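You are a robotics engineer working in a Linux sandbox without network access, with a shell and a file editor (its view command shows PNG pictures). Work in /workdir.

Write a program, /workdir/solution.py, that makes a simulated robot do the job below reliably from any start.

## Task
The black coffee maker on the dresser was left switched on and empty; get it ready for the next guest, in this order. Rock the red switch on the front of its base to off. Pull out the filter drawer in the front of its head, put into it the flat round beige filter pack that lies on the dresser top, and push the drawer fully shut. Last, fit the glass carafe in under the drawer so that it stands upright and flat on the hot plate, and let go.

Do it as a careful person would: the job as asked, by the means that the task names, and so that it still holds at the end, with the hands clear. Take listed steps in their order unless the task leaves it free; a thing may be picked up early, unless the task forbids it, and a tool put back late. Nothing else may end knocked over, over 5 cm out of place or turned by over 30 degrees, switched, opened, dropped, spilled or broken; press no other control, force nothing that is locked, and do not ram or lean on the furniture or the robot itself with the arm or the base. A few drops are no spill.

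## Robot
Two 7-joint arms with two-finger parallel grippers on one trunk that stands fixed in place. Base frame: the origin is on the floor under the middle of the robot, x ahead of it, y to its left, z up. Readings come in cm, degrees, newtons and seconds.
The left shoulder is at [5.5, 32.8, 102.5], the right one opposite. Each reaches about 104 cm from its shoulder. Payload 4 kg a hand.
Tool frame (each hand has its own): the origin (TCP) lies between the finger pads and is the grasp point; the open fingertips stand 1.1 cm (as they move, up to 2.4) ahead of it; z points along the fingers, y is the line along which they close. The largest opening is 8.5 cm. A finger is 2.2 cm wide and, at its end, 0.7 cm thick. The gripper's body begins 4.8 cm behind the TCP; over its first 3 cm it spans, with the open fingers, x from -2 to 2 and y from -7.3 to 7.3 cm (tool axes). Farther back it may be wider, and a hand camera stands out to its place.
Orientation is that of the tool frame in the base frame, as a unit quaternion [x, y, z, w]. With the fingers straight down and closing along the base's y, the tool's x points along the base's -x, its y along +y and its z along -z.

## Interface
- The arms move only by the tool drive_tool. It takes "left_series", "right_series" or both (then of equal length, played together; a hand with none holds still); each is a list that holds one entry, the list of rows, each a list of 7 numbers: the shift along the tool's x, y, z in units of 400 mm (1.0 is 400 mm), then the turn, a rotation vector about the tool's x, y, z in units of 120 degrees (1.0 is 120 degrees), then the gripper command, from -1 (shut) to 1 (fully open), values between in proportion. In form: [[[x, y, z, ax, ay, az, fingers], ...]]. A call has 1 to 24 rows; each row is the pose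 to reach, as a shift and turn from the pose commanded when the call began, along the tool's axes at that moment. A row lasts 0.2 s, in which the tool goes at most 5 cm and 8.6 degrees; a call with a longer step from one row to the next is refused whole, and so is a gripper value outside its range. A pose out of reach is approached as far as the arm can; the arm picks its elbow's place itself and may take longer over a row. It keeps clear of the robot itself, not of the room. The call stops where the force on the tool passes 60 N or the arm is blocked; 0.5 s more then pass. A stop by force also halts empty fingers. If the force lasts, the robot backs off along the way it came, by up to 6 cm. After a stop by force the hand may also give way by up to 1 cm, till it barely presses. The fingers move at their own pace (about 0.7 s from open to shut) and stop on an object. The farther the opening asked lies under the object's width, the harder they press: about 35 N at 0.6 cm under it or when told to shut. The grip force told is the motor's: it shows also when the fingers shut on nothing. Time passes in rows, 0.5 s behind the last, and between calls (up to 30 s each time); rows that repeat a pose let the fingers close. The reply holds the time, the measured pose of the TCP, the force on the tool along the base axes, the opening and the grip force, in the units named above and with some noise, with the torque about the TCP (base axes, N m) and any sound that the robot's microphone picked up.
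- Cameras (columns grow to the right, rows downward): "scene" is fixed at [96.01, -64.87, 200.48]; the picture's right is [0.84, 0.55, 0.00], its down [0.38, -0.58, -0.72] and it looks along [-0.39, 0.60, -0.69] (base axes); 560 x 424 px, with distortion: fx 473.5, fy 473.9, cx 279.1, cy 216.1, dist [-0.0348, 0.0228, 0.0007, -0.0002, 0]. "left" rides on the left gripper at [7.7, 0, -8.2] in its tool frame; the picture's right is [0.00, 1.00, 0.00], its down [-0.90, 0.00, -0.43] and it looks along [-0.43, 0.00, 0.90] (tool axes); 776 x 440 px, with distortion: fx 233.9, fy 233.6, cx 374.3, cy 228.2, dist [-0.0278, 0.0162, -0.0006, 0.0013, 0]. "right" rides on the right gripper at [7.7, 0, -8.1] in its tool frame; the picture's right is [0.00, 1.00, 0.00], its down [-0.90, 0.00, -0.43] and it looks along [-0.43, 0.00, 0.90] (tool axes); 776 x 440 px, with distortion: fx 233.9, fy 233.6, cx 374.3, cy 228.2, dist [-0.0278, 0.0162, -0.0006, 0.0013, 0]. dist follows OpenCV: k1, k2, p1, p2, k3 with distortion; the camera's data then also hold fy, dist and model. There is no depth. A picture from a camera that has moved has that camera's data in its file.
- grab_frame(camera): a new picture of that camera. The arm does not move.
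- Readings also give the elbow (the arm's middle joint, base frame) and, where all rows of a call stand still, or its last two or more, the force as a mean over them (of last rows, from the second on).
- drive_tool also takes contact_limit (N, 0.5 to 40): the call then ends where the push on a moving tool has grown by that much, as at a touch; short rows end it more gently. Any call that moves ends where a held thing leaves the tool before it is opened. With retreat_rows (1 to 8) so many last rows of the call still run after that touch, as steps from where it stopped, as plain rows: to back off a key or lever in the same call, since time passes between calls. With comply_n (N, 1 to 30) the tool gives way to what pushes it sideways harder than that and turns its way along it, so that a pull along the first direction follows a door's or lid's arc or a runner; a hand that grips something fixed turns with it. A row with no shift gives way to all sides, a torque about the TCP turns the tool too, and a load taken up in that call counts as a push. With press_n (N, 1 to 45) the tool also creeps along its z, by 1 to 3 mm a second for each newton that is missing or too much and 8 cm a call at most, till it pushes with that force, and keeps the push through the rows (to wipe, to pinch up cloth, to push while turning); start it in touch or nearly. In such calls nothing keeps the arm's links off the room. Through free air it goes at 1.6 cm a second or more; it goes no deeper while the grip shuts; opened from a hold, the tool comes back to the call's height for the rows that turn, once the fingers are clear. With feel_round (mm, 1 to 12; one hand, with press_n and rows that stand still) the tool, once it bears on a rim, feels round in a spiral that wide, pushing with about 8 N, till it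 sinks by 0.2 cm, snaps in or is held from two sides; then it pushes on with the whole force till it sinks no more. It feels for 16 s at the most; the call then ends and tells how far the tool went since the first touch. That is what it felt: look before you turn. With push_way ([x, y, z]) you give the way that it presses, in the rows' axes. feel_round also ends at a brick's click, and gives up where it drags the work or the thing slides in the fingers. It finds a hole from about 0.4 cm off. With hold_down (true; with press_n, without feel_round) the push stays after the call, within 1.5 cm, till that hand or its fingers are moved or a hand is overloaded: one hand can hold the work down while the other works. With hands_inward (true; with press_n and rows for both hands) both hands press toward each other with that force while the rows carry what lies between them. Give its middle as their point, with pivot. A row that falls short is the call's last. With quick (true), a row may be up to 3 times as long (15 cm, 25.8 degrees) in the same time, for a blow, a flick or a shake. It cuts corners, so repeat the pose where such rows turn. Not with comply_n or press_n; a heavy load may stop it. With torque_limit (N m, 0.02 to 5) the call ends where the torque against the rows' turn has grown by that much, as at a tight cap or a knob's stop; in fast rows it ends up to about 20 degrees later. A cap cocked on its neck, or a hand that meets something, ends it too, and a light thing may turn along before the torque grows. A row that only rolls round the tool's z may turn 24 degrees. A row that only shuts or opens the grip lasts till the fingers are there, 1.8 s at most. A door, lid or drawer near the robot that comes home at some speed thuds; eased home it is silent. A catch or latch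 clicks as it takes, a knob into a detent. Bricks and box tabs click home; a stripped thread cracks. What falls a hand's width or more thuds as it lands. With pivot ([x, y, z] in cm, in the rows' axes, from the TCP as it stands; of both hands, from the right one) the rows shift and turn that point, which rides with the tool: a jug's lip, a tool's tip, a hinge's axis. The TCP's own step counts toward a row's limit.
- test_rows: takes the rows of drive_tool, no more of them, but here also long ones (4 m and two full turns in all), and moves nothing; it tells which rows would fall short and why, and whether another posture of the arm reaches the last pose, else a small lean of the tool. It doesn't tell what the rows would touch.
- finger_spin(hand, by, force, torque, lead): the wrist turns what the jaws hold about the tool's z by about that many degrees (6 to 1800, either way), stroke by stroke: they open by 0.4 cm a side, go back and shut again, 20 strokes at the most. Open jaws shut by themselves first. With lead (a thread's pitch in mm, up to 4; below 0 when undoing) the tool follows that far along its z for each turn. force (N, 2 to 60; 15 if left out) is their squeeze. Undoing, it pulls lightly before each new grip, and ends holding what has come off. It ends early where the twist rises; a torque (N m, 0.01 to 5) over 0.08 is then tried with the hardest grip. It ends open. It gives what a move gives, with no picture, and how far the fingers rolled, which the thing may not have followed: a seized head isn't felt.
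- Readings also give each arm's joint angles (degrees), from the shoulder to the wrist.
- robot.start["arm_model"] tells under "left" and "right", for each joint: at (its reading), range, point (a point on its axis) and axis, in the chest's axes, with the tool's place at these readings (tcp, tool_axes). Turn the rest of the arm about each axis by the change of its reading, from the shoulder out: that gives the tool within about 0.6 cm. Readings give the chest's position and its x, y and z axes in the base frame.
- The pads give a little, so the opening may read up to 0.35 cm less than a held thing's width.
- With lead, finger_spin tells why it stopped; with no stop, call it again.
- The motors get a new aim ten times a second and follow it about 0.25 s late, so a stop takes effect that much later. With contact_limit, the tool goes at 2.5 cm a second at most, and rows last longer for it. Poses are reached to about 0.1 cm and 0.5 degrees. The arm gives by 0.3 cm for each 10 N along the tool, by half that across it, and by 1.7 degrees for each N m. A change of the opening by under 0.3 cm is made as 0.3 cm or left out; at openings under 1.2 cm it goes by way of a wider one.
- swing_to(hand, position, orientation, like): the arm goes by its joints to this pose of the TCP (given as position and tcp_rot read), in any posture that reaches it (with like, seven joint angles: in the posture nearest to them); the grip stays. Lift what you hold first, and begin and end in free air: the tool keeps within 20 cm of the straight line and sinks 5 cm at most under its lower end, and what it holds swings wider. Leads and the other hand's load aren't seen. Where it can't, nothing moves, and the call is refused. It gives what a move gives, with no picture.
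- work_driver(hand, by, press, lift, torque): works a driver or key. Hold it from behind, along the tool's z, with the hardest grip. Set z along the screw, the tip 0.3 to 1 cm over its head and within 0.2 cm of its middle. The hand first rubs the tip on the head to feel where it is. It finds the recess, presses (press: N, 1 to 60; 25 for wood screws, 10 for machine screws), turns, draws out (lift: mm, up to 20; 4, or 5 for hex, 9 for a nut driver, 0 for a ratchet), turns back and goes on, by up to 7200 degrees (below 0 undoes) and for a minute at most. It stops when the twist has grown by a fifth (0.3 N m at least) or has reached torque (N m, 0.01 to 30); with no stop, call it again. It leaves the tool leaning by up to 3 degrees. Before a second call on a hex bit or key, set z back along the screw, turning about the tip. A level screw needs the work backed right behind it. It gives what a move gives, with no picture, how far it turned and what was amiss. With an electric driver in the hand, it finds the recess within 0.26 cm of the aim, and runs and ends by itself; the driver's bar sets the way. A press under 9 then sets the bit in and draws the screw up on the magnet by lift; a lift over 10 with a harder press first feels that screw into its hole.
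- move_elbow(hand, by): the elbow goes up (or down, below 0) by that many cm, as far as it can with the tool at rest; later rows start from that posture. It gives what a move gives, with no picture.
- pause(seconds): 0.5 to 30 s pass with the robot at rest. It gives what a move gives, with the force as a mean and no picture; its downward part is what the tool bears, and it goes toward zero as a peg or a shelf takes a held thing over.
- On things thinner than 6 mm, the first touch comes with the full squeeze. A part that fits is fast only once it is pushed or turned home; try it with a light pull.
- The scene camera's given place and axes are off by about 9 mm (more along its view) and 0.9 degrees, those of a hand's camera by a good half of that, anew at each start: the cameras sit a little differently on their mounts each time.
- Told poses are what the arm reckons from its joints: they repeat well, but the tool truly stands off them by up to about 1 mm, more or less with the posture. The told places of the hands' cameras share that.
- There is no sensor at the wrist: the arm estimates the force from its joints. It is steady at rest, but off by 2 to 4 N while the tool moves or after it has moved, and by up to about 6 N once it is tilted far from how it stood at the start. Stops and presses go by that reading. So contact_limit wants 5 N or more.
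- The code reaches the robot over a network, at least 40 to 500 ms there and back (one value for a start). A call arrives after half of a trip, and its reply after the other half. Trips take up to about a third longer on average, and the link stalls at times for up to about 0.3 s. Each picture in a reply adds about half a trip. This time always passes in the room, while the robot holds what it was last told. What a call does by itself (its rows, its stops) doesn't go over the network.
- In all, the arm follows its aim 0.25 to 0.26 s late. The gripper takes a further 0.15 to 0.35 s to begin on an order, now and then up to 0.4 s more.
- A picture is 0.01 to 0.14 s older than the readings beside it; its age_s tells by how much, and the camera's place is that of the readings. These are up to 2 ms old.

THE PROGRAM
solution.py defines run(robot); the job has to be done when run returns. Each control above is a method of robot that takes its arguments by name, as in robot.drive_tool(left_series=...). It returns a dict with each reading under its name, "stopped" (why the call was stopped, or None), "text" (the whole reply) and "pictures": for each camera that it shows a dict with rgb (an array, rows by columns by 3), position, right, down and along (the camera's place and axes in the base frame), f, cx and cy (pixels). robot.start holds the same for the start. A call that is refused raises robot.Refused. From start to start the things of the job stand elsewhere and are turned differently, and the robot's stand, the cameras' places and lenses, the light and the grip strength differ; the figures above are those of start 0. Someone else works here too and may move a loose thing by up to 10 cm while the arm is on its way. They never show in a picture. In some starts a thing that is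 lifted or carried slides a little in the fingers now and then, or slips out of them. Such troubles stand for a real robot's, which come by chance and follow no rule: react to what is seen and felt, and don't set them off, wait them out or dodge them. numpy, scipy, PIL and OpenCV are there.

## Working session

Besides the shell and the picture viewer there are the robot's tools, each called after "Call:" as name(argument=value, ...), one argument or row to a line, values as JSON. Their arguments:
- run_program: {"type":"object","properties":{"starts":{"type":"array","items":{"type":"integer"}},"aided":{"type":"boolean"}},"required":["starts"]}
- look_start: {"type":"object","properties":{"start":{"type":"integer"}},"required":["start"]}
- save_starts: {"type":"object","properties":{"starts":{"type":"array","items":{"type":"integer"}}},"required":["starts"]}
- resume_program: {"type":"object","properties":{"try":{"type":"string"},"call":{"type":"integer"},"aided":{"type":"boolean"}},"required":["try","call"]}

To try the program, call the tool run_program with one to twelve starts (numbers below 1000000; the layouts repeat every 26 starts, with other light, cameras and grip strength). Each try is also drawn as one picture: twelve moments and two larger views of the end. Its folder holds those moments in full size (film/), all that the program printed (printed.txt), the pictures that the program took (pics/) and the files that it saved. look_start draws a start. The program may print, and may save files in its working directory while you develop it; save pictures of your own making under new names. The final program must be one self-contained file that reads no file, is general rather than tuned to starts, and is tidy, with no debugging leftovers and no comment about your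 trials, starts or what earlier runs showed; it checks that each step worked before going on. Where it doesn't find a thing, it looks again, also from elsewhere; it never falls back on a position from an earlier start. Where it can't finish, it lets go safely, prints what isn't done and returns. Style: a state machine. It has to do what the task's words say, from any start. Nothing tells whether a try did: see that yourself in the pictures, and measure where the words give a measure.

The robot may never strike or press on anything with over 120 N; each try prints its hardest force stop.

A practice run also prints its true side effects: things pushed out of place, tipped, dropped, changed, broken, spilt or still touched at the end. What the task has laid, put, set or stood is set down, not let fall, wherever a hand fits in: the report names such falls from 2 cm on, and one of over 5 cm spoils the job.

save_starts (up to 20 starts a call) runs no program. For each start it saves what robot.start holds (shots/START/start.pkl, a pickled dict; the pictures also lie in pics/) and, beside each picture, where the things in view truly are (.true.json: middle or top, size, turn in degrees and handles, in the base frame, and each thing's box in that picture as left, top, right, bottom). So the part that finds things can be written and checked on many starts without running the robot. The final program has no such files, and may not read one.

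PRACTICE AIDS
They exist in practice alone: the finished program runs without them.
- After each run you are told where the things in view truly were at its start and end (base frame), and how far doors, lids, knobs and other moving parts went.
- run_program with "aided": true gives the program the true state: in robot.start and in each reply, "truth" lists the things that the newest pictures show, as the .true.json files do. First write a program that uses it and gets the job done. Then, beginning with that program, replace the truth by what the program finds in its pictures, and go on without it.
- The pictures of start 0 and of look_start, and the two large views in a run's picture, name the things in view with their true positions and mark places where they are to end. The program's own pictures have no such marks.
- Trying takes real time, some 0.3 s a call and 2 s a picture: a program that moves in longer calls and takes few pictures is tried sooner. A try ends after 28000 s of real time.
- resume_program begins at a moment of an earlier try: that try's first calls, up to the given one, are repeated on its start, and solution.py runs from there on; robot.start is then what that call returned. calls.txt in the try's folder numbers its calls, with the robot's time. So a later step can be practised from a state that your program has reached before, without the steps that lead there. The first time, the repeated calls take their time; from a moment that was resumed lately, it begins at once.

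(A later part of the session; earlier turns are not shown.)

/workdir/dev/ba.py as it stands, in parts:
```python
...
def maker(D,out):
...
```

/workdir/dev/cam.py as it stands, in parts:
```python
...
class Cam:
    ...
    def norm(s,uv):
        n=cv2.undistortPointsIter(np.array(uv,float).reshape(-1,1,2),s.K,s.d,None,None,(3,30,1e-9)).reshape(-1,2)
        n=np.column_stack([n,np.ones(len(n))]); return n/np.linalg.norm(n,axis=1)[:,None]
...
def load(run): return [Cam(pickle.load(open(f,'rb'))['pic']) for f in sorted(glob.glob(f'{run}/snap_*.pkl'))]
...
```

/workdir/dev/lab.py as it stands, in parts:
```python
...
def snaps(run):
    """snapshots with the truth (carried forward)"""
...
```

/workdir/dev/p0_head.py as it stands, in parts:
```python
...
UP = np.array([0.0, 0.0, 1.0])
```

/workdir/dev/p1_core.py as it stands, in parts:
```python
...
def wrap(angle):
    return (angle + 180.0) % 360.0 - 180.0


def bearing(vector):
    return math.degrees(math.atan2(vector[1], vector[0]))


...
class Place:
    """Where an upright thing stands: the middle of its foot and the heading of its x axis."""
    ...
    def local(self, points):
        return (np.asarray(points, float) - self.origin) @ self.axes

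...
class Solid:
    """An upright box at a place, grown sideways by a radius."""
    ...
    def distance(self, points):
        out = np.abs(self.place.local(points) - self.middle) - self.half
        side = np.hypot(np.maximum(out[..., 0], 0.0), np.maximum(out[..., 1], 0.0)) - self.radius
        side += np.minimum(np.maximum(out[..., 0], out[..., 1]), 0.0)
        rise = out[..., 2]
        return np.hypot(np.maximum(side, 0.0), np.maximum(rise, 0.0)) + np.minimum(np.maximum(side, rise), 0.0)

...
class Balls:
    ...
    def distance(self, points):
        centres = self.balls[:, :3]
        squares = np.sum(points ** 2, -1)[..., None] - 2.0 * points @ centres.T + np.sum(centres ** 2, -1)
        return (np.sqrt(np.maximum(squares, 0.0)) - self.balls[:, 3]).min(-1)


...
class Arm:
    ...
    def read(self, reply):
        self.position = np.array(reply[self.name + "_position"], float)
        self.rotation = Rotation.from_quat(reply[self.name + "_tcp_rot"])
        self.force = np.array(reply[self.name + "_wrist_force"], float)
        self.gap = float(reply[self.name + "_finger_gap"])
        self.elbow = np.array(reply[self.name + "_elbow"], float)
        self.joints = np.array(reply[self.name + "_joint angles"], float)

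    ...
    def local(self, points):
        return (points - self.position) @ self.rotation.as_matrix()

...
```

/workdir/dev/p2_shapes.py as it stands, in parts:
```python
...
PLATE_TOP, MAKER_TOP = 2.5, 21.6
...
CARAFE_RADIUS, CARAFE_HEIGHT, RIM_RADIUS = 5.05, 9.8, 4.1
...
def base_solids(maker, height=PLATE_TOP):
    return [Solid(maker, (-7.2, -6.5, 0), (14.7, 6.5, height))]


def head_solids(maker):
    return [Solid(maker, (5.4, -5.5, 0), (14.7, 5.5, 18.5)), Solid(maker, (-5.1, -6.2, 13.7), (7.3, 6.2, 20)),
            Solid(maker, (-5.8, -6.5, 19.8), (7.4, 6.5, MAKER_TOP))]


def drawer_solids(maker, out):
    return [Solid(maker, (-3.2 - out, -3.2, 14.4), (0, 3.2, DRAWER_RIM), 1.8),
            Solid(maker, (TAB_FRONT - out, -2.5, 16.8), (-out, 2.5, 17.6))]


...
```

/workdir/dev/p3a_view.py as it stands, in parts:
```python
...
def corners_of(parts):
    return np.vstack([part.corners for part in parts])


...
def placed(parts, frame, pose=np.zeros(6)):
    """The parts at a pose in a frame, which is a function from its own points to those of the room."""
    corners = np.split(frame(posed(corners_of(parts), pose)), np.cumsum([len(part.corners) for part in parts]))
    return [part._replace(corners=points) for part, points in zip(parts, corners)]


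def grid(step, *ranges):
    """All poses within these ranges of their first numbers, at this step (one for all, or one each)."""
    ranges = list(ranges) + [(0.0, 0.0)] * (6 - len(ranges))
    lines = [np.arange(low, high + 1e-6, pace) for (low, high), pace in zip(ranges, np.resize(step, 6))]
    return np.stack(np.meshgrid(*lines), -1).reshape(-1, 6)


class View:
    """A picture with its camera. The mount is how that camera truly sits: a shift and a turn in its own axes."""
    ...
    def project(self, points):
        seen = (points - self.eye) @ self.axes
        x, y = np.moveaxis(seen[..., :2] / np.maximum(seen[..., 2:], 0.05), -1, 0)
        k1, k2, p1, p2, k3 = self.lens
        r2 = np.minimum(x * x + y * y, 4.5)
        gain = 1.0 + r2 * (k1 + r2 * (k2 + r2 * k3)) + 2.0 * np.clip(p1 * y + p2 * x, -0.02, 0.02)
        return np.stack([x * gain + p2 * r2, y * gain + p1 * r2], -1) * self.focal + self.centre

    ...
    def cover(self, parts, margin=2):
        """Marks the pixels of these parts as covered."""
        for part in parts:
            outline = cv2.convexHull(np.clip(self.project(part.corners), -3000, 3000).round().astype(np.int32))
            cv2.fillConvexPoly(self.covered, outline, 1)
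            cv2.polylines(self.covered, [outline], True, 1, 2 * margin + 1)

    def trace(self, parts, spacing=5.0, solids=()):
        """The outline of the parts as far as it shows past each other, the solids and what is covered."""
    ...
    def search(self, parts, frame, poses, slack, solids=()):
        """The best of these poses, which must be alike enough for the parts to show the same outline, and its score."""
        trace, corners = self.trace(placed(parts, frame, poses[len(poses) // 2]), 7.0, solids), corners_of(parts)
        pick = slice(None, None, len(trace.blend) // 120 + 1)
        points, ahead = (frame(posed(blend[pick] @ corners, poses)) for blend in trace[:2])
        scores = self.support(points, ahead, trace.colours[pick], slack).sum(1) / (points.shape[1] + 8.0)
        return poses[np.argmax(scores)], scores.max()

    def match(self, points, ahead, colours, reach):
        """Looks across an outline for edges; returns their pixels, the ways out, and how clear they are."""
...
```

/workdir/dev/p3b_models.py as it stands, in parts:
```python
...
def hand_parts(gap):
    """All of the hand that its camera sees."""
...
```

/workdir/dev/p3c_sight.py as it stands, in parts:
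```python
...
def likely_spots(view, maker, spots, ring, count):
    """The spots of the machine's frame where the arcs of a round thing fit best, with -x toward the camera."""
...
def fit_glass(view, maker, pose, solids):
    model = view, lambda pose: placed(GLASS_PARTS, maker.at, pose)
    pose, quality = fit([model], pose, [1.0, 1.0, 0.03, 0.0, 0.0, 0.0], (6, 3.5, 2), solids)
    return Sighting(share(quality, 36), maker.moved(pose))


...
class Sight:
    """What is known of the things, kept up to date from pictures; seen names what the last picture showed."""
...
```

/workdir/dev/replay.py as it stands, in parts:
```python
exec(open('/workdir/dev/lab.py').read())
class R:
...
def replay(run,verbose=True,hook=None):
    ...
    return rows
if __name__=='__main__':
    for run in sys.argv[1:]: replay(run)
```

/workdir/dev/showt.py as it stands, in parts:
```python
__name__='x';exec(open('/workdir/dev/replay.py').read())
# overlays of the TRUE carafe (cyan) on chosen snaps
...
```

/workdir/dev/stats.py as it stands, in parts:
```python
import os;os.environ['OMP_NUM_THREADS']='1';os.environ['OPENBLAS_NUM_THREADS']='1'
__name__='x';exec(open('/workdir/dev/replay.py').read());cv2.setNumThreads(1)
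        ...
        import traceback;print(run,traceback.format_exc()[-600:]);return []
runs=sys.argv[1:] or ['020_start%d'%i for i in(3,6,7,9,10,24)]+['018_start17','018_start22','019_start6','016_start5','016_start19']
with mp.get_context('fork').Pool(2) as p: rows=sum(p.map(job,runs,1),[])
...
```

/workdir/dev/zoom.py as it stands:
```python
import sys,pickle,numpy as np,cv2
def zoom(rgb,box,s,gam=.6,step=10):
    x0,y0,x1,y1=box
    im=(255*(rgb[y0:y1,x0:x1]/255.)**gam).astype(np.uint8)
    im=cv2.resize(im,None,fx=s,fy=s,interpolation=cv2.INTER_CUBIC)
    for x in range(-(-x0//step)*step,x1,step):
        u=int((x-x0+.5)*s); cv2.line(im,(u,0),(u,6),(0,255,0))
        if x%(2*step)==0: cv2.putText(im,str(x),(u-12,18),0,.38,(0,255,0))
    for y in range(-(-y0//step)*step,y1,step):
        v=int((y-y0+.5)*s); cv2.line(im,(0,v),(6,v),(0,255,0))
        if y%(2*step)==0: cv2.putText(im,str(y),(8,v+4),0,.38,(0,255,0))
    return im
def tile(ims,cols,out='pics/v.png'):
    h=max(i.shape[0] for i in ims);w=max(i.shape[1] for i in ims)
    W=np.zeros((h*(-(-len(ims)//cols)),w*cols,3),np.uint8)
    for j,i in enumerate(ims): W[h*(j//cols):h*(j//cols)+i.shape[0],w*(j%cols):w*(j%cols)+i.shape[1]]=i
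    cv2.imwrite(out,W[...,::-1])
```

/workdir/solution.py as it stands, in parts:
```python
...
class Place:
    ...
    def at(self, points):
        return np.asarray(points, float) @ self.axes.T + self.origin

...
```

View /workdir/pics/v.png

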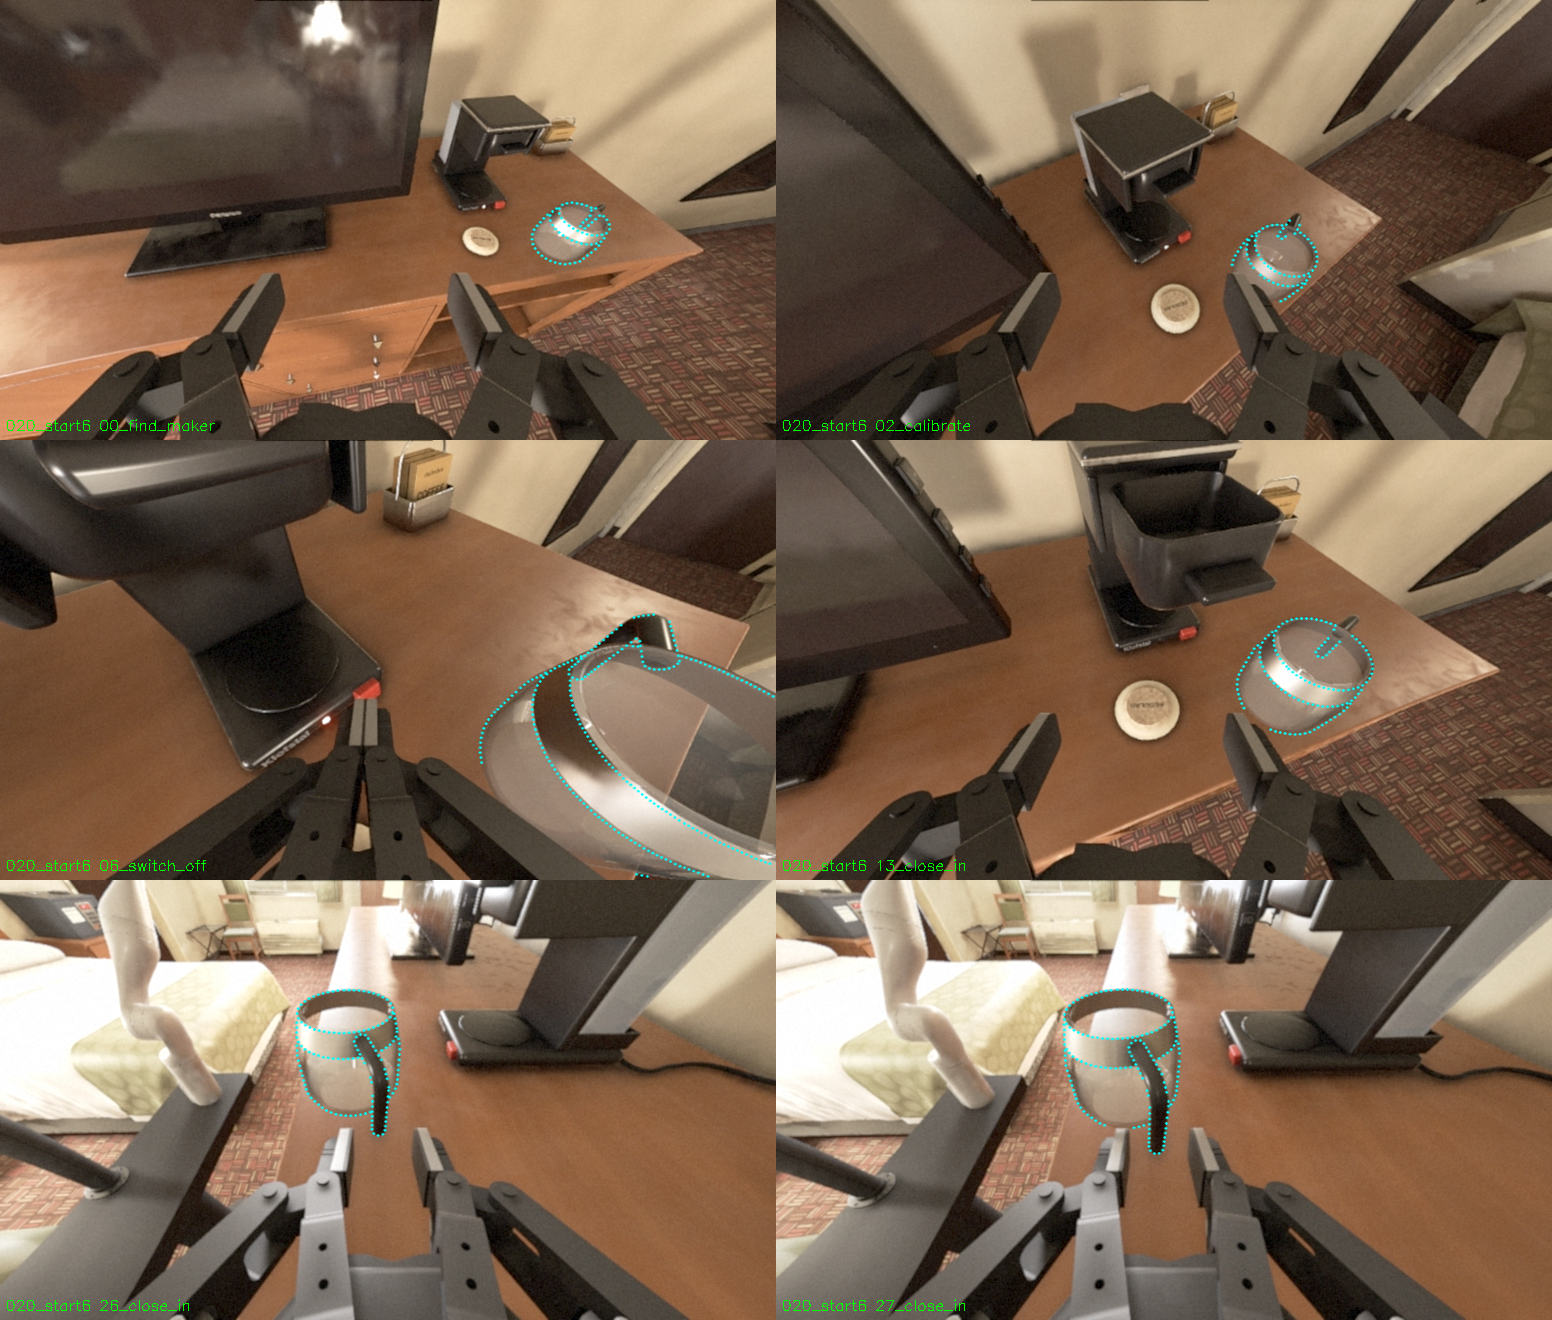

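```bash
cd /workdir && cat > dev/cache.py <<'EOF'
import os;os.environ['OMP_NUM_THREADS']='1';os.environ['OPENBLAS_NUM_THREADS']='1'
__name__='x';exec(open('/workdir/dev/replay.py').read());cv2.setNumThreads(1)
import multiprocessing as mp
__name__='__main__'
Sight.find_carafe=lambda s,v:None;Sight.find_pack=lambda s,v:None;Sight.follow_held_carafe=lambda s,v,a:None
def job(run):
    out={}
    def hook(S,d,arm):
        S.carafe=d['C'];S.hang=np.vstack([np.zeros(3),np.eye(3)])
        if S.maker: out[d['file']]=(S.mounts[d['cam']].copy(),S.maker.origin.copy(),S.maker.yaw,d['cam'] in S.calibrated)
    replay(run,False,hook);return out
runs=['020_start%d'%i for i in(3,6,7,9,10,24)]+['018_start17','018_start22','019_start6','016_start5','016_start19']
with mp.get_context('fork').Pool(2) as p: R_={k:v for o in p.map(job,runs,1) for k,v in o.items()}
pickle.dump((runs,R_),open('/tmp/cache.pkl','wb'));print(len(R_))
EOF
python dev/cache.py
cat > dev/g1.py <<'EOF'
import os;os.environ['OMP_NUM_THREADS']='1';os.environ['OPENBLAS_NUM_THREADS']='1'
exec(open('/workdir/dev/lab.py').read());cv2.setNumThreads(1)
import multiprocessing as mp
runs,CACHE=pickle.load(open('/tmp/cache.pkl','rb'))
def raw(view,parts,solids,spacing=5.):
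    global CLEAR_EDGE
    tr=view.trace(parts,spacing,solids);c=corners_of(parts)
    if not len(tr.blend): return np.zeros((0,3))
    CLEAR_EDGE=1.;f,o,cl=view.match(tr.blend@c,tr.ahead@c,tr.colours,2);CLEAR_EDGE=.16
    own=np.repeat(np.arange(len(parts)),[len(p.corners) for p in parts])[tr.blend.argmax(1)]
    return np.column_stack([cl,np.sum((view.project(tr.blend@c)-f)*o,1),own])
def job(run):
    rows=[]
    for d in snaps(run):
        if d['file'] not in CACHE or d.get('held') or d['tilt']>2 or d['cam']=='scene': continue
        mount,o,y,cal=CACHE[d['file']];M=Place(o,y);v=View(d['pic'],mount);v.cover(placed(hand_parts(d['gap']),d['tool']))
        solids=head_solids(M)+drawer_solids(M,d['out']);tops={0.0: DRESSER_TOP, PLATE_TOP: ((-6.5, 1.0), (-4.0, 4.0))}
        spots=np.vstack([grid(0.5,*r,(h,h)) for h,r in tops.items()]);spots=spots[base_solids(M,1.5)[0].distance(M.at(spots[:,:3]+UP))>1.5]
        t=d['M'].local(d['C'].origin)
        for k,pose in enumerate([np.r_[t,0,0,0]]+likely_spots(v,M,spots,CARAFE_ARCS,4)):
            q,pl=fit_glass(v,M,pose,solids);err=np.linalg.norm(M.local(pl.origin)-t)
            r=dict(file=d['file'],k=k,err=err,q=q,g=raw(v,placed(GLASS_PARTS,pl.at),solids),dist=np.linalg.norm(pl.origin-v.eye),cal=cal,o=pl.origin,yaw=d['C'].yaw,away=wrap(d['C'].yaw-bearing(pl.origin-v.eye)),tag=d['tag'])
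            rows.append(r)
    return rows
if __name__=='__main__':
    with mp.get_context('fork').Pool(2) as p: rows=sum(p.map(job,runs,1),[])
    pickle.dump(rows,open('/tmp/g1.pkl','wb'));print(len(rows))
EOF
time python dev/g1.py
cat > /tmp/an.py <<'EOF'
import pickle,numpy as np
np.set_printoptions(suppress=True,precision=2,linewidth=200)
R=pickle.load(open('/tmp/g1.pkl','rb'))
T=[r for r in R if r['k']==0 and len(r['g'])>=36 and r['err']<1.5];F=[r for r in R if r['err']>2.5 and len(r['g'])>=36]
print(len(T),len(F))
for ce in(.16,.12,.09,.06):
  for pw in(2,1):
    for tol in (1.2,.8):
        def s(r):
            g=r['g'];return (np.clip(g[:,0]/ce,0,1)**pw*np.exp(-(g[:,1]/tol)**2)).sum()/(len(g)+9)
        t=np.array([s(r) for r in T]);f=np.array([s(r) for r in F]);print(ce,pw,tol,'true',np.percentile(t,[1,5,10,25,50]),'false',np.percentile(f,[50,90,99,100]),'recall',(t>f.max()).mean().round(2),(t>np.percentile(f,99)).mean().round(2))
fs={r['file'] for r in R if r['k']>0 and r['err']<1.5};print('candidate recall',np.mean([r['file'] in fs for r in T]))
print([(r['file'][5:40],len(r['g']),round(r['q'],2)) for r in T if r['file'] not in fs and len(r['g'])>80])
EOF
python /tmp/an.py
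```

```text
397
1660
253 748
0.16 2 1.2 true [0.3  0.4  0.45 0.51 0.61] false [0.18 0.27 0.39 0.57] recall 0.6 0.96
0.16 2 0.8 true [0.25 0.33 0.35 0.44 0.52] false [0.13 0.2  0.32 0.46] recall 0.69 0.95
0.16 1 1.2 true [0.38 0.45 0.49 0.56 0.64] false [0.23 0.31 0.43 0.59] recall 0.67 0.96
0.16 1 0.8 true [0.29 0.35 0.38 0.47 0.56] false [0.17 0.23 0.35 0.49] recall 0.72 0.96
0.12 2 1.2 true [0.38 0.45 0.49 0.57 0.65] false [0.21 0.3  0.42 0.6 ] recall 0.7 0.96
0.12 2 0.8 true [0.28 0.35 0.38 0.48 0.57] false [0.15 0.23 0.34 0.5 ] recall 0.72 0.96
0.12 1 1.2 true [0.42 0.48 0.52 0.6  0.68] false [0.26 0.33 0.45 0.61] recall 0.72 0.98
0.12 1 0.8 true [0.31 0.37 0.42 0.5  0.58] false [0.19 0.25 0.36 0.52] recall 0.72 0.96
0.09 2 1.2 true [0.43 0.48 0.52 0.61 0.68] false [0.24 0.32 0.44 0.61] recall 0.74 0.98
0.09 2 0.8 true [0.31 0.37 0.43 0.51 0.59] false [0.17 0.24 0.36 0.52] recall 0.74 0.97
0.09 1 1.2 true [0.44 0.51 0.55 0.63 0.7 ] false [0.29 0.36 0.47 0.62] recall 0.77 0.98
0.09 1 0.8 true [0.32 0.38 0.45 0.53 0.6 ] false [0.21 0.27 0.38 0.54] recall 0.73 0.95
0.06 2 1.2 true [0.45 0.52 0.56 0.65 0.71] false [0.28 0.36 0.48 0.62] recall 0.82 0.98
0.06 2 0.8 true [0.33 0.39 0.46 0.55 0.61] false [0.21 0.27 0.39 0.54] recall 0.77 0.95
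0.06 1 1.2 true [0.46 0.53 0.57 0.66 0.71] false [0.32 0.39 0.5  0.63] recall 0.8 0.98
0.06 1 0.8 true [0.33 0.39 0.47 0.55 0.62] false [0.24 0.3  0.41 0.56] recall 0.74 0.93
candidate recall 0.8063241106719368
[('020_start6/snap_05_switch_off.pkl', 88, np.float64(0.49)), ('020_start7/snap_07_switch_off.pkl', 82, np.float64(0.53)), ('020_start7/snap_10_slide_drawer.pkl', 82, np.float64(0.76)), ('020_start7/snap_19_slide_drawer.pkl', 84, np.float64(0.76)), ('020_start9/snap_05_switch_off.pkl', 84, np.float64(0.42)), ('020_start9/snap_06_switch_off.pkl', 129, np.float64(0.71)), ('020_start9/snap_07_switch_off.pkl', 128, np.float64(0.73)), ('020_start10/snap_14_close_in.pkl', 105, np.float64(0.59)), ('020_start10/snap_15_close_in.pkl', 103, np.float64(0.57)), ('020_start24/snap_06_switch_off.pkl', 129, np.float64(0.6)), ('020_start24/snap_07_switch_off.pkl', 129, np.float64(0.61)), ('020_start24/snap_14_close_in.pkl', 83, np.float64(0.6)), ('018_start17/snap_12_open_drawer.pkl', 82, np.float64(0.64)), ('019_start6/snap_05_switch_off.pkl', 89, np.float64(0.49)), ('016_start5/snap_14_close_in.pkl', 119, np.float64(0.52)), ('016_start5/snap_15_close_in.pkl', 89, np.float64(0.41)), ('016_start19/snap_14_close_in.pkl', 158, np.float64(0.52)), ('016_start19/snap_15_close_in.pkl', 117, np.float64(0.34))]
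real	0m47.120s
user	1m22.634s
sys	0m4.627s
```

```bash
cd /workdir && cat >> /tmp/an.py <<'EOF'
print('---')
def s(r,ce=.08):
    g=r['g'];return (np.clip(g[:,0]/ce,0,1)**2*np.exp(-(g[:,1]/1.2)**2))
def parts(r):
    q=s(r);return [(int((r['g'][:,2]==k).sum()),float(q[r['g'][:,2]==k].mean().round(2))) for k in range(3) if (r['g'][:,2]==k).any()]
S=lambda r:s(r).sum()/(len(r['g'])+9)
for r in sorted(F,key=S)[::-1][:12]: print('F',r['file'][5:40],round(S(r),2),'err %.1f'%r['err'],'d %.0f'%r['dist'],parts(r))
for r in sorted(T,key=S)[:22]: print('T',r['file'][5:40],round(S(r),2),'err %.1f'%r['err'],'d %.0f'%r['dist'],parts(r),r['cal'])
EOF
python /tmp/an.py | sed -n '/---/,$p'
```

```text
---
F 020_start7/snap_11_slide_drawer.pkl 0.62 err 2.8 d 37 [(7, 0.26), (20, 0.4), (87, 0.76)]
F 020_start10/snap_20_slide_drawer.pk 0.59 err 2.7 d 35 [(12, 0.05), (23, 0.45), (69, 0.81)]
F 020_start10/snap_09_slide_drawer.pk 0.59 err 2.6 d 35 [(12, 0.04), (23, 0.42), (69, 0.82)]
F 020_start10/snap_10_slide_drawer.pk 0.51 err 2.8 d 36 [(18, 0.06), (36, 0.29), (56, 0.87)]
F 016_start19/snap_18_close_in.pkl 0.5 err 3.3 d 37 [(49, 0.27), (41, 0.37), (64, 0.83)]
F 020_start10/snap_19_slide_drawer.pk 0.48 err 2.8 d 36 [(19, 0.05), (36, 0.3), (55, 0.84)]
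F 016_start19/snap_13_close_in.pkl 0.48 err 2.8 d 34 [(44, 0.19), (35, 0.38), (56, 0.86)]
F 016_start19/snap_02_calibrate.pkl 0.46 err 18.6 d 61 [(28, 0.41), (19, 0.74), (29, 0.47)]
F 018_start17/snap_02_calibrate.pkl 0.45 err 3.2 d 54 [(28, 0.41), (21, 0.75), (32, 0.4)]
F 016_start19/snap_27_shut_drawer.pkl 0.45 err 2.8 d 45 [(32, 0.41), (24, 0.79), (39, 0.37)]
F 020_start10/snap_01_find_maker.pkl 0.44 err 22.5 d 63 [(17, 0.56), (12, 0.6), (18, 0.46)]
F 019_start6/snap_31_close_in.pkl 0.43 err 37.5 d 56 [(37, 0.54), (24, 0.29), (32, 0.54)]
T 019_start6/snap_32_close_in.pkl 0.4 err 0.3 d 26 [(45, 0.27), (35, 0.35), (49, 0.64)] True
T 020_start3/snap_14_close_in.pkl 0.41 err 0.4 d 47 [(42, 0.37), (10, 0.9)] True
T 019_start6/snap_31_close_in.pkl 0.43 err 0.3 d 28 [(41, 0.25), (30, 0.29), (44, 0.79)] True
T 016_start19/snap_15_close_in.pkl 0.44 err 0.3 d 27 [(76, 0.59), (41, 0.26)] True
T 020_start3/snap_15_close_in.pkl 0.45 err 0.4 d 44 [(42, 0.54)] True
T 019_start6/snap_29_set_carafe_down. 0.47 err 0.2 d 32 [(39, 0.44), (27, 0.31), (38, 0.72)] True
T 016_start19/snap_07_switch_off.pkl 0.47 err 0.1 d 23 [(32, 0.41), (34, 0.65)] True
T 016_start19/snap_06_switch_off.pkl 0.48 err 0.1 d 23 [(33, 0.48), (33, 0.61)] True
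T 016_start5/snap_24_close_in.pkl 0.48 err 0.2 d 26 [(40, 0.39), (36, 0.57), (52, 0.58)] True
T 019_start6/snap_38_set_carafe_down. 0.49 err 0.2 d 28 [(42, 0.56), (31, 0.57), (19, 0.42)] True
T 020_start6/snap_27_close_in.pkl 0.49 err 0.3 d 26 [(41, 0.43), (36, 0.56), (51, 0.57)] True
T 016_start5/snap_15_close_in.pkl 0.49 err 0.4 d 33 [(67, 0.66), (22, 0.2)] True
T 019_start6/snap_24_calibrate.pkl 0.5 err 0.0 d 42 [(15, 0.5), (16, 0.44), (22, 0.75)] False
T 018_start22/snap_16_close_in.pkl 0.5 err 0.0 d 32 [(67, 0.57)] True
T 018_start17/snap_14_close_in.pkl 0.5 err 0.4 d 34 [(37, 0.63)] True
T 016_start5/snap_00_find_maker.pkl 0.51 err 0.3 d 67 [(21, 0.39), (14, 0.55), (23, 0.78)] False
T 020_start6/snap_24_calibrate.pkl 0.51 err 0.0 d 42 [(15, 0.58), (16, 0.44), (22, 0.71)] False
T 019_start6/snap_27_close_in.pkl 0.51 err 0.4 d 26 [(42, 0.47), (36, 0.56), (51, 0.59)] True
T 020_start7/snap_15_close_in.pkl 0.51 err 0.9 d 43 [(58, 0.67), (18, 0.26)] True
T 019_start6/snap_26_close_in.pkl 0.51 err 0.5 d 28 [(42, 0.4), (31, 0.61), (44, 0.66)] True
T 020_start9/snap_03_calibrate.pkl 0.51 err 0.1 d 37 [(12, 0.16), (15, 0.93), (33, 0.59)] False
T 019_start6/snap_30_close_in.pkl 0.51 err 0.3 d 35 [(30, 0.38), (24, 0.38), (36, 0.84)] True
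```

```bash
cd /workdir && cat > dev/g2.py <<'EOF'
__name__='x';exec(open('/workdir/dev/g1.py').read());__name__='__main__'
G=pickle.load(open('/tmp/g1.pkl','rb'))
def job(run):
    rows=[]
    for d in snaps(run):
        for r in G:
            if r['file']!=d['file'] or len(r['g'])<36: continue
            true=r['k']==0 and r['err']<1.5
            if not true and not (r['err']>4 and r['q']>.28): continue
            mount,o,y,cal=CACHE[d['file']];M=Place(o,y);v=View(d['pic'],mount);v.cover(placed(hand_parts(d['gap']),d['tool']))
            solids=head_solids(M)+drawer_solids(M,d['out']);glass=Place(r['o'],r['yaw'])
            out={}
            for name,hide in(('band',[Solid(glass,(0,0,7.7),(0,0,CARAFE_HEIGHT),3.6)]),('glass',[Solid(glass,(0,0,0),(0,0,CARAFE_HEIGHT-.3),4.0)])):
                sol=solids+hide
                turns=[v.search(HANDLE_PARTS,glass.at,grid(2.0,(0,0),(0,0),(0,0),(t-10,t+10)),0.4,sol) for t in range(0,360,20)]
                starts=([np.zeros(6)] if true else [])+[p for p,_ in sorted(turns,key=lambda t:-t[1])[:3]]
                poses=[fit([(v,lambda p:placed(CARAFE_PARTS,glass.at,p))],s,[.4,.4,0,5,0,0],(4,2.5,2),sol)[0] for s in starts]
                out[name]=[(wrap(p[3]),raw(v,placed(HANDLE_PARTS,glass.at,p),sol,3.)) for p in poses]
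            rows.append(dict(r,h=out,true=true))
    return rows
with mp.get_context('fork').Pool(2) as p: rows=sum(p.map(job,runs,1),[])
pickle.dump(rows,open('/tmp/g2.pkl','wb'));print(len(rows))
EOF
time python dev/g2.py
cat > /tmp/an2.py <<'EOF'
import pickle,numpy as np
np.set_printoptions(suppress=True,precision=2,linewidth=200)
R=pickle.load(open('/tmp/g2.pkl','rb'))
for name in('band','glass'):
  for ce in(.16,.3):
   for tol in (1.2,2.):
    for least in(4,10):
        def s(g): return (np.clip(g[:,0]/ce,0,1)**2*np.exp(-(g[:,1]/tol)**2)).sum()/(len(g)+least)
        T=[r for r in R if r['true']]
        t=np.array([s(r['h'][name][0][1]) for r in T]);f=np.array([max([s(g) for a,g in r['h'][name][1:] if abs(a)>20] or [0]) for r in T]);ff=np.array([max(s(g) for a,g in r['h'][name]) for r in R if not r['true']])
        found=np.array([max([s(g) for a,g in r['h'][name][1:] if abs(a)<12] or [0]) for r in T])
        close=np.array([r['tag'].endswith('close_in') and r['dist']<32 and abs(r['away'])<100 and len(r['g'])>100 for r in T])
        th=f[f>found].max()
        print(name,ce,tol,least,'true',np.percentile(t,[10,25,50]),'close',np.percentile(t[close],[0,10,50]),'wrong dir',np.percentile(f,[90,99,100]),'wins',th.round(2),'recall',(found>th).mean().round(2),'false glass',np.percentile(ff,[50,90,100]))
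EOF
python /tmp/an2.py
```

```text
284
band 0.16 1.2 4 true [0.15 0.4  0.66] close [0.62 0.69 0.77] wrong dir [0.3  0.56 0.61] wins 0.6 recall 0.54 false glass [0.34 0.4  0.44]
band 0.16 1.2 10 true [0.1  0.31 0.57] close [0.58 0.64 0.72] wrong dir [0.25 0.46 0.5 ] wins 0.38 recall 0.66 false glass [0.26 0.33 0.36]
band 0.16 2.0 4 true [0.23 0.51 0.74] close [0.74 0.76 0.85] wrong dir [0.39 0.66 0.72] wins 0.61 recall 0.6 false glass [0.42 0.48 0.49]
band 0.16 2.0 10 true [0.14 0.4  0.64] close [0.69 0.71 0.79] wrong dir [0.33 0.56 0.61] wins 0.46 recall 0.64 false glass [0.33 0.39 0.42]
band 0.3 1.2 4 true [0.14 0.39 0.64] close [0.6  0.67 0.75] wrong dir [0.24 0.51 0.6 ] wins 0.6 recall 0.52 false glass [0.28 0.35 0.43]
band 0.3 1.2 10 true [0.08 0.29 0.55] close [0.57 0.62 0.71] wrong dir [0.21 0.42 0.45] wins 0.28 recall 0.74 false glass [0.2  0.29 0.33]
band 0.3 2.0 4 true [0.19 0.46 0.71] close [0.71 0.74 0.83] wrong dir [0.32 0.62 0.66] wins 0.61 recall 0.58 false glass [0.33 0.43 0.48]
band 0.3 2.0 10 true [0.11 0.36 0.61] close [0.66 0.7  0.76] wrong dir [0.26 0.5  0.58] wins 0.36 recall 0.73 false glass [0.25 0.33 0.38]
glass 0.16 1.2 4 true [0.07 0.4  0.66] close [0.62 0.68 0.77] wrong dir [0.32 0.59 0.64] wins 0.6 recall 0.55 false glass [0.3  0.39 0.43]
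glass 0.16 1.2 10 true [0.04 0.31 0.56] close [0.59 0.63 0.71] wrong dir [0.27 0.47 0.52] wins 0.38 recall 0.65 false glass [0.23 0.32 0.35]
glass 0.16 2.0 4 true [0.12 0.52 0.74] close [0.73 0.75 0.85] wrong dir [0.4  0.66 0.73] wins 0.6 recall 0.62 false glass [0.4  0.47 0.49]
glass 0.16 2.0 10 true [0.06 0.35 0.63] close [0.69 0.7  0.78] wrong dir [0.32 0.56 0.61] wins 0.46 recall 0.63 false glass [0.3  0.39 0.43]
glass 0.3 1.2 4 true [0.07 0.38 0.64] close [0.61 0.67 0.75] wrong dir [0.25 0.54 0.6 ] wins 0.6 recall 0.53 false glass [0.23 0.34 0.43]
glass 0.3 1.2 10 true [0.03 0.3  0.55] close [0.58 0.62 0.7 ] wrong dir [0.19 0.42 0.49] wins 0.28 recall 0.75 false glass [0.19 0.27 0.3 ]
glass 0.3 2.0 4 true [0.12 0.47 0.72] close [0.7  0.74 0.82] wrong dir [0.3  0.61 0.72] wins 0.61 recall 0.58 false glass [0.29 0.41 0.45]
glass 0.3 2.0 10 true [0.06 0.32 0.61] close [0.66 0.68 0.75] wrong dir [0.26 0.5  0.59] wins 0.35 recall 0.73 false glass [0.23 0.33 0.36]
real	0m17.971s
user	0m32.972s
sys	0m0.495s
```

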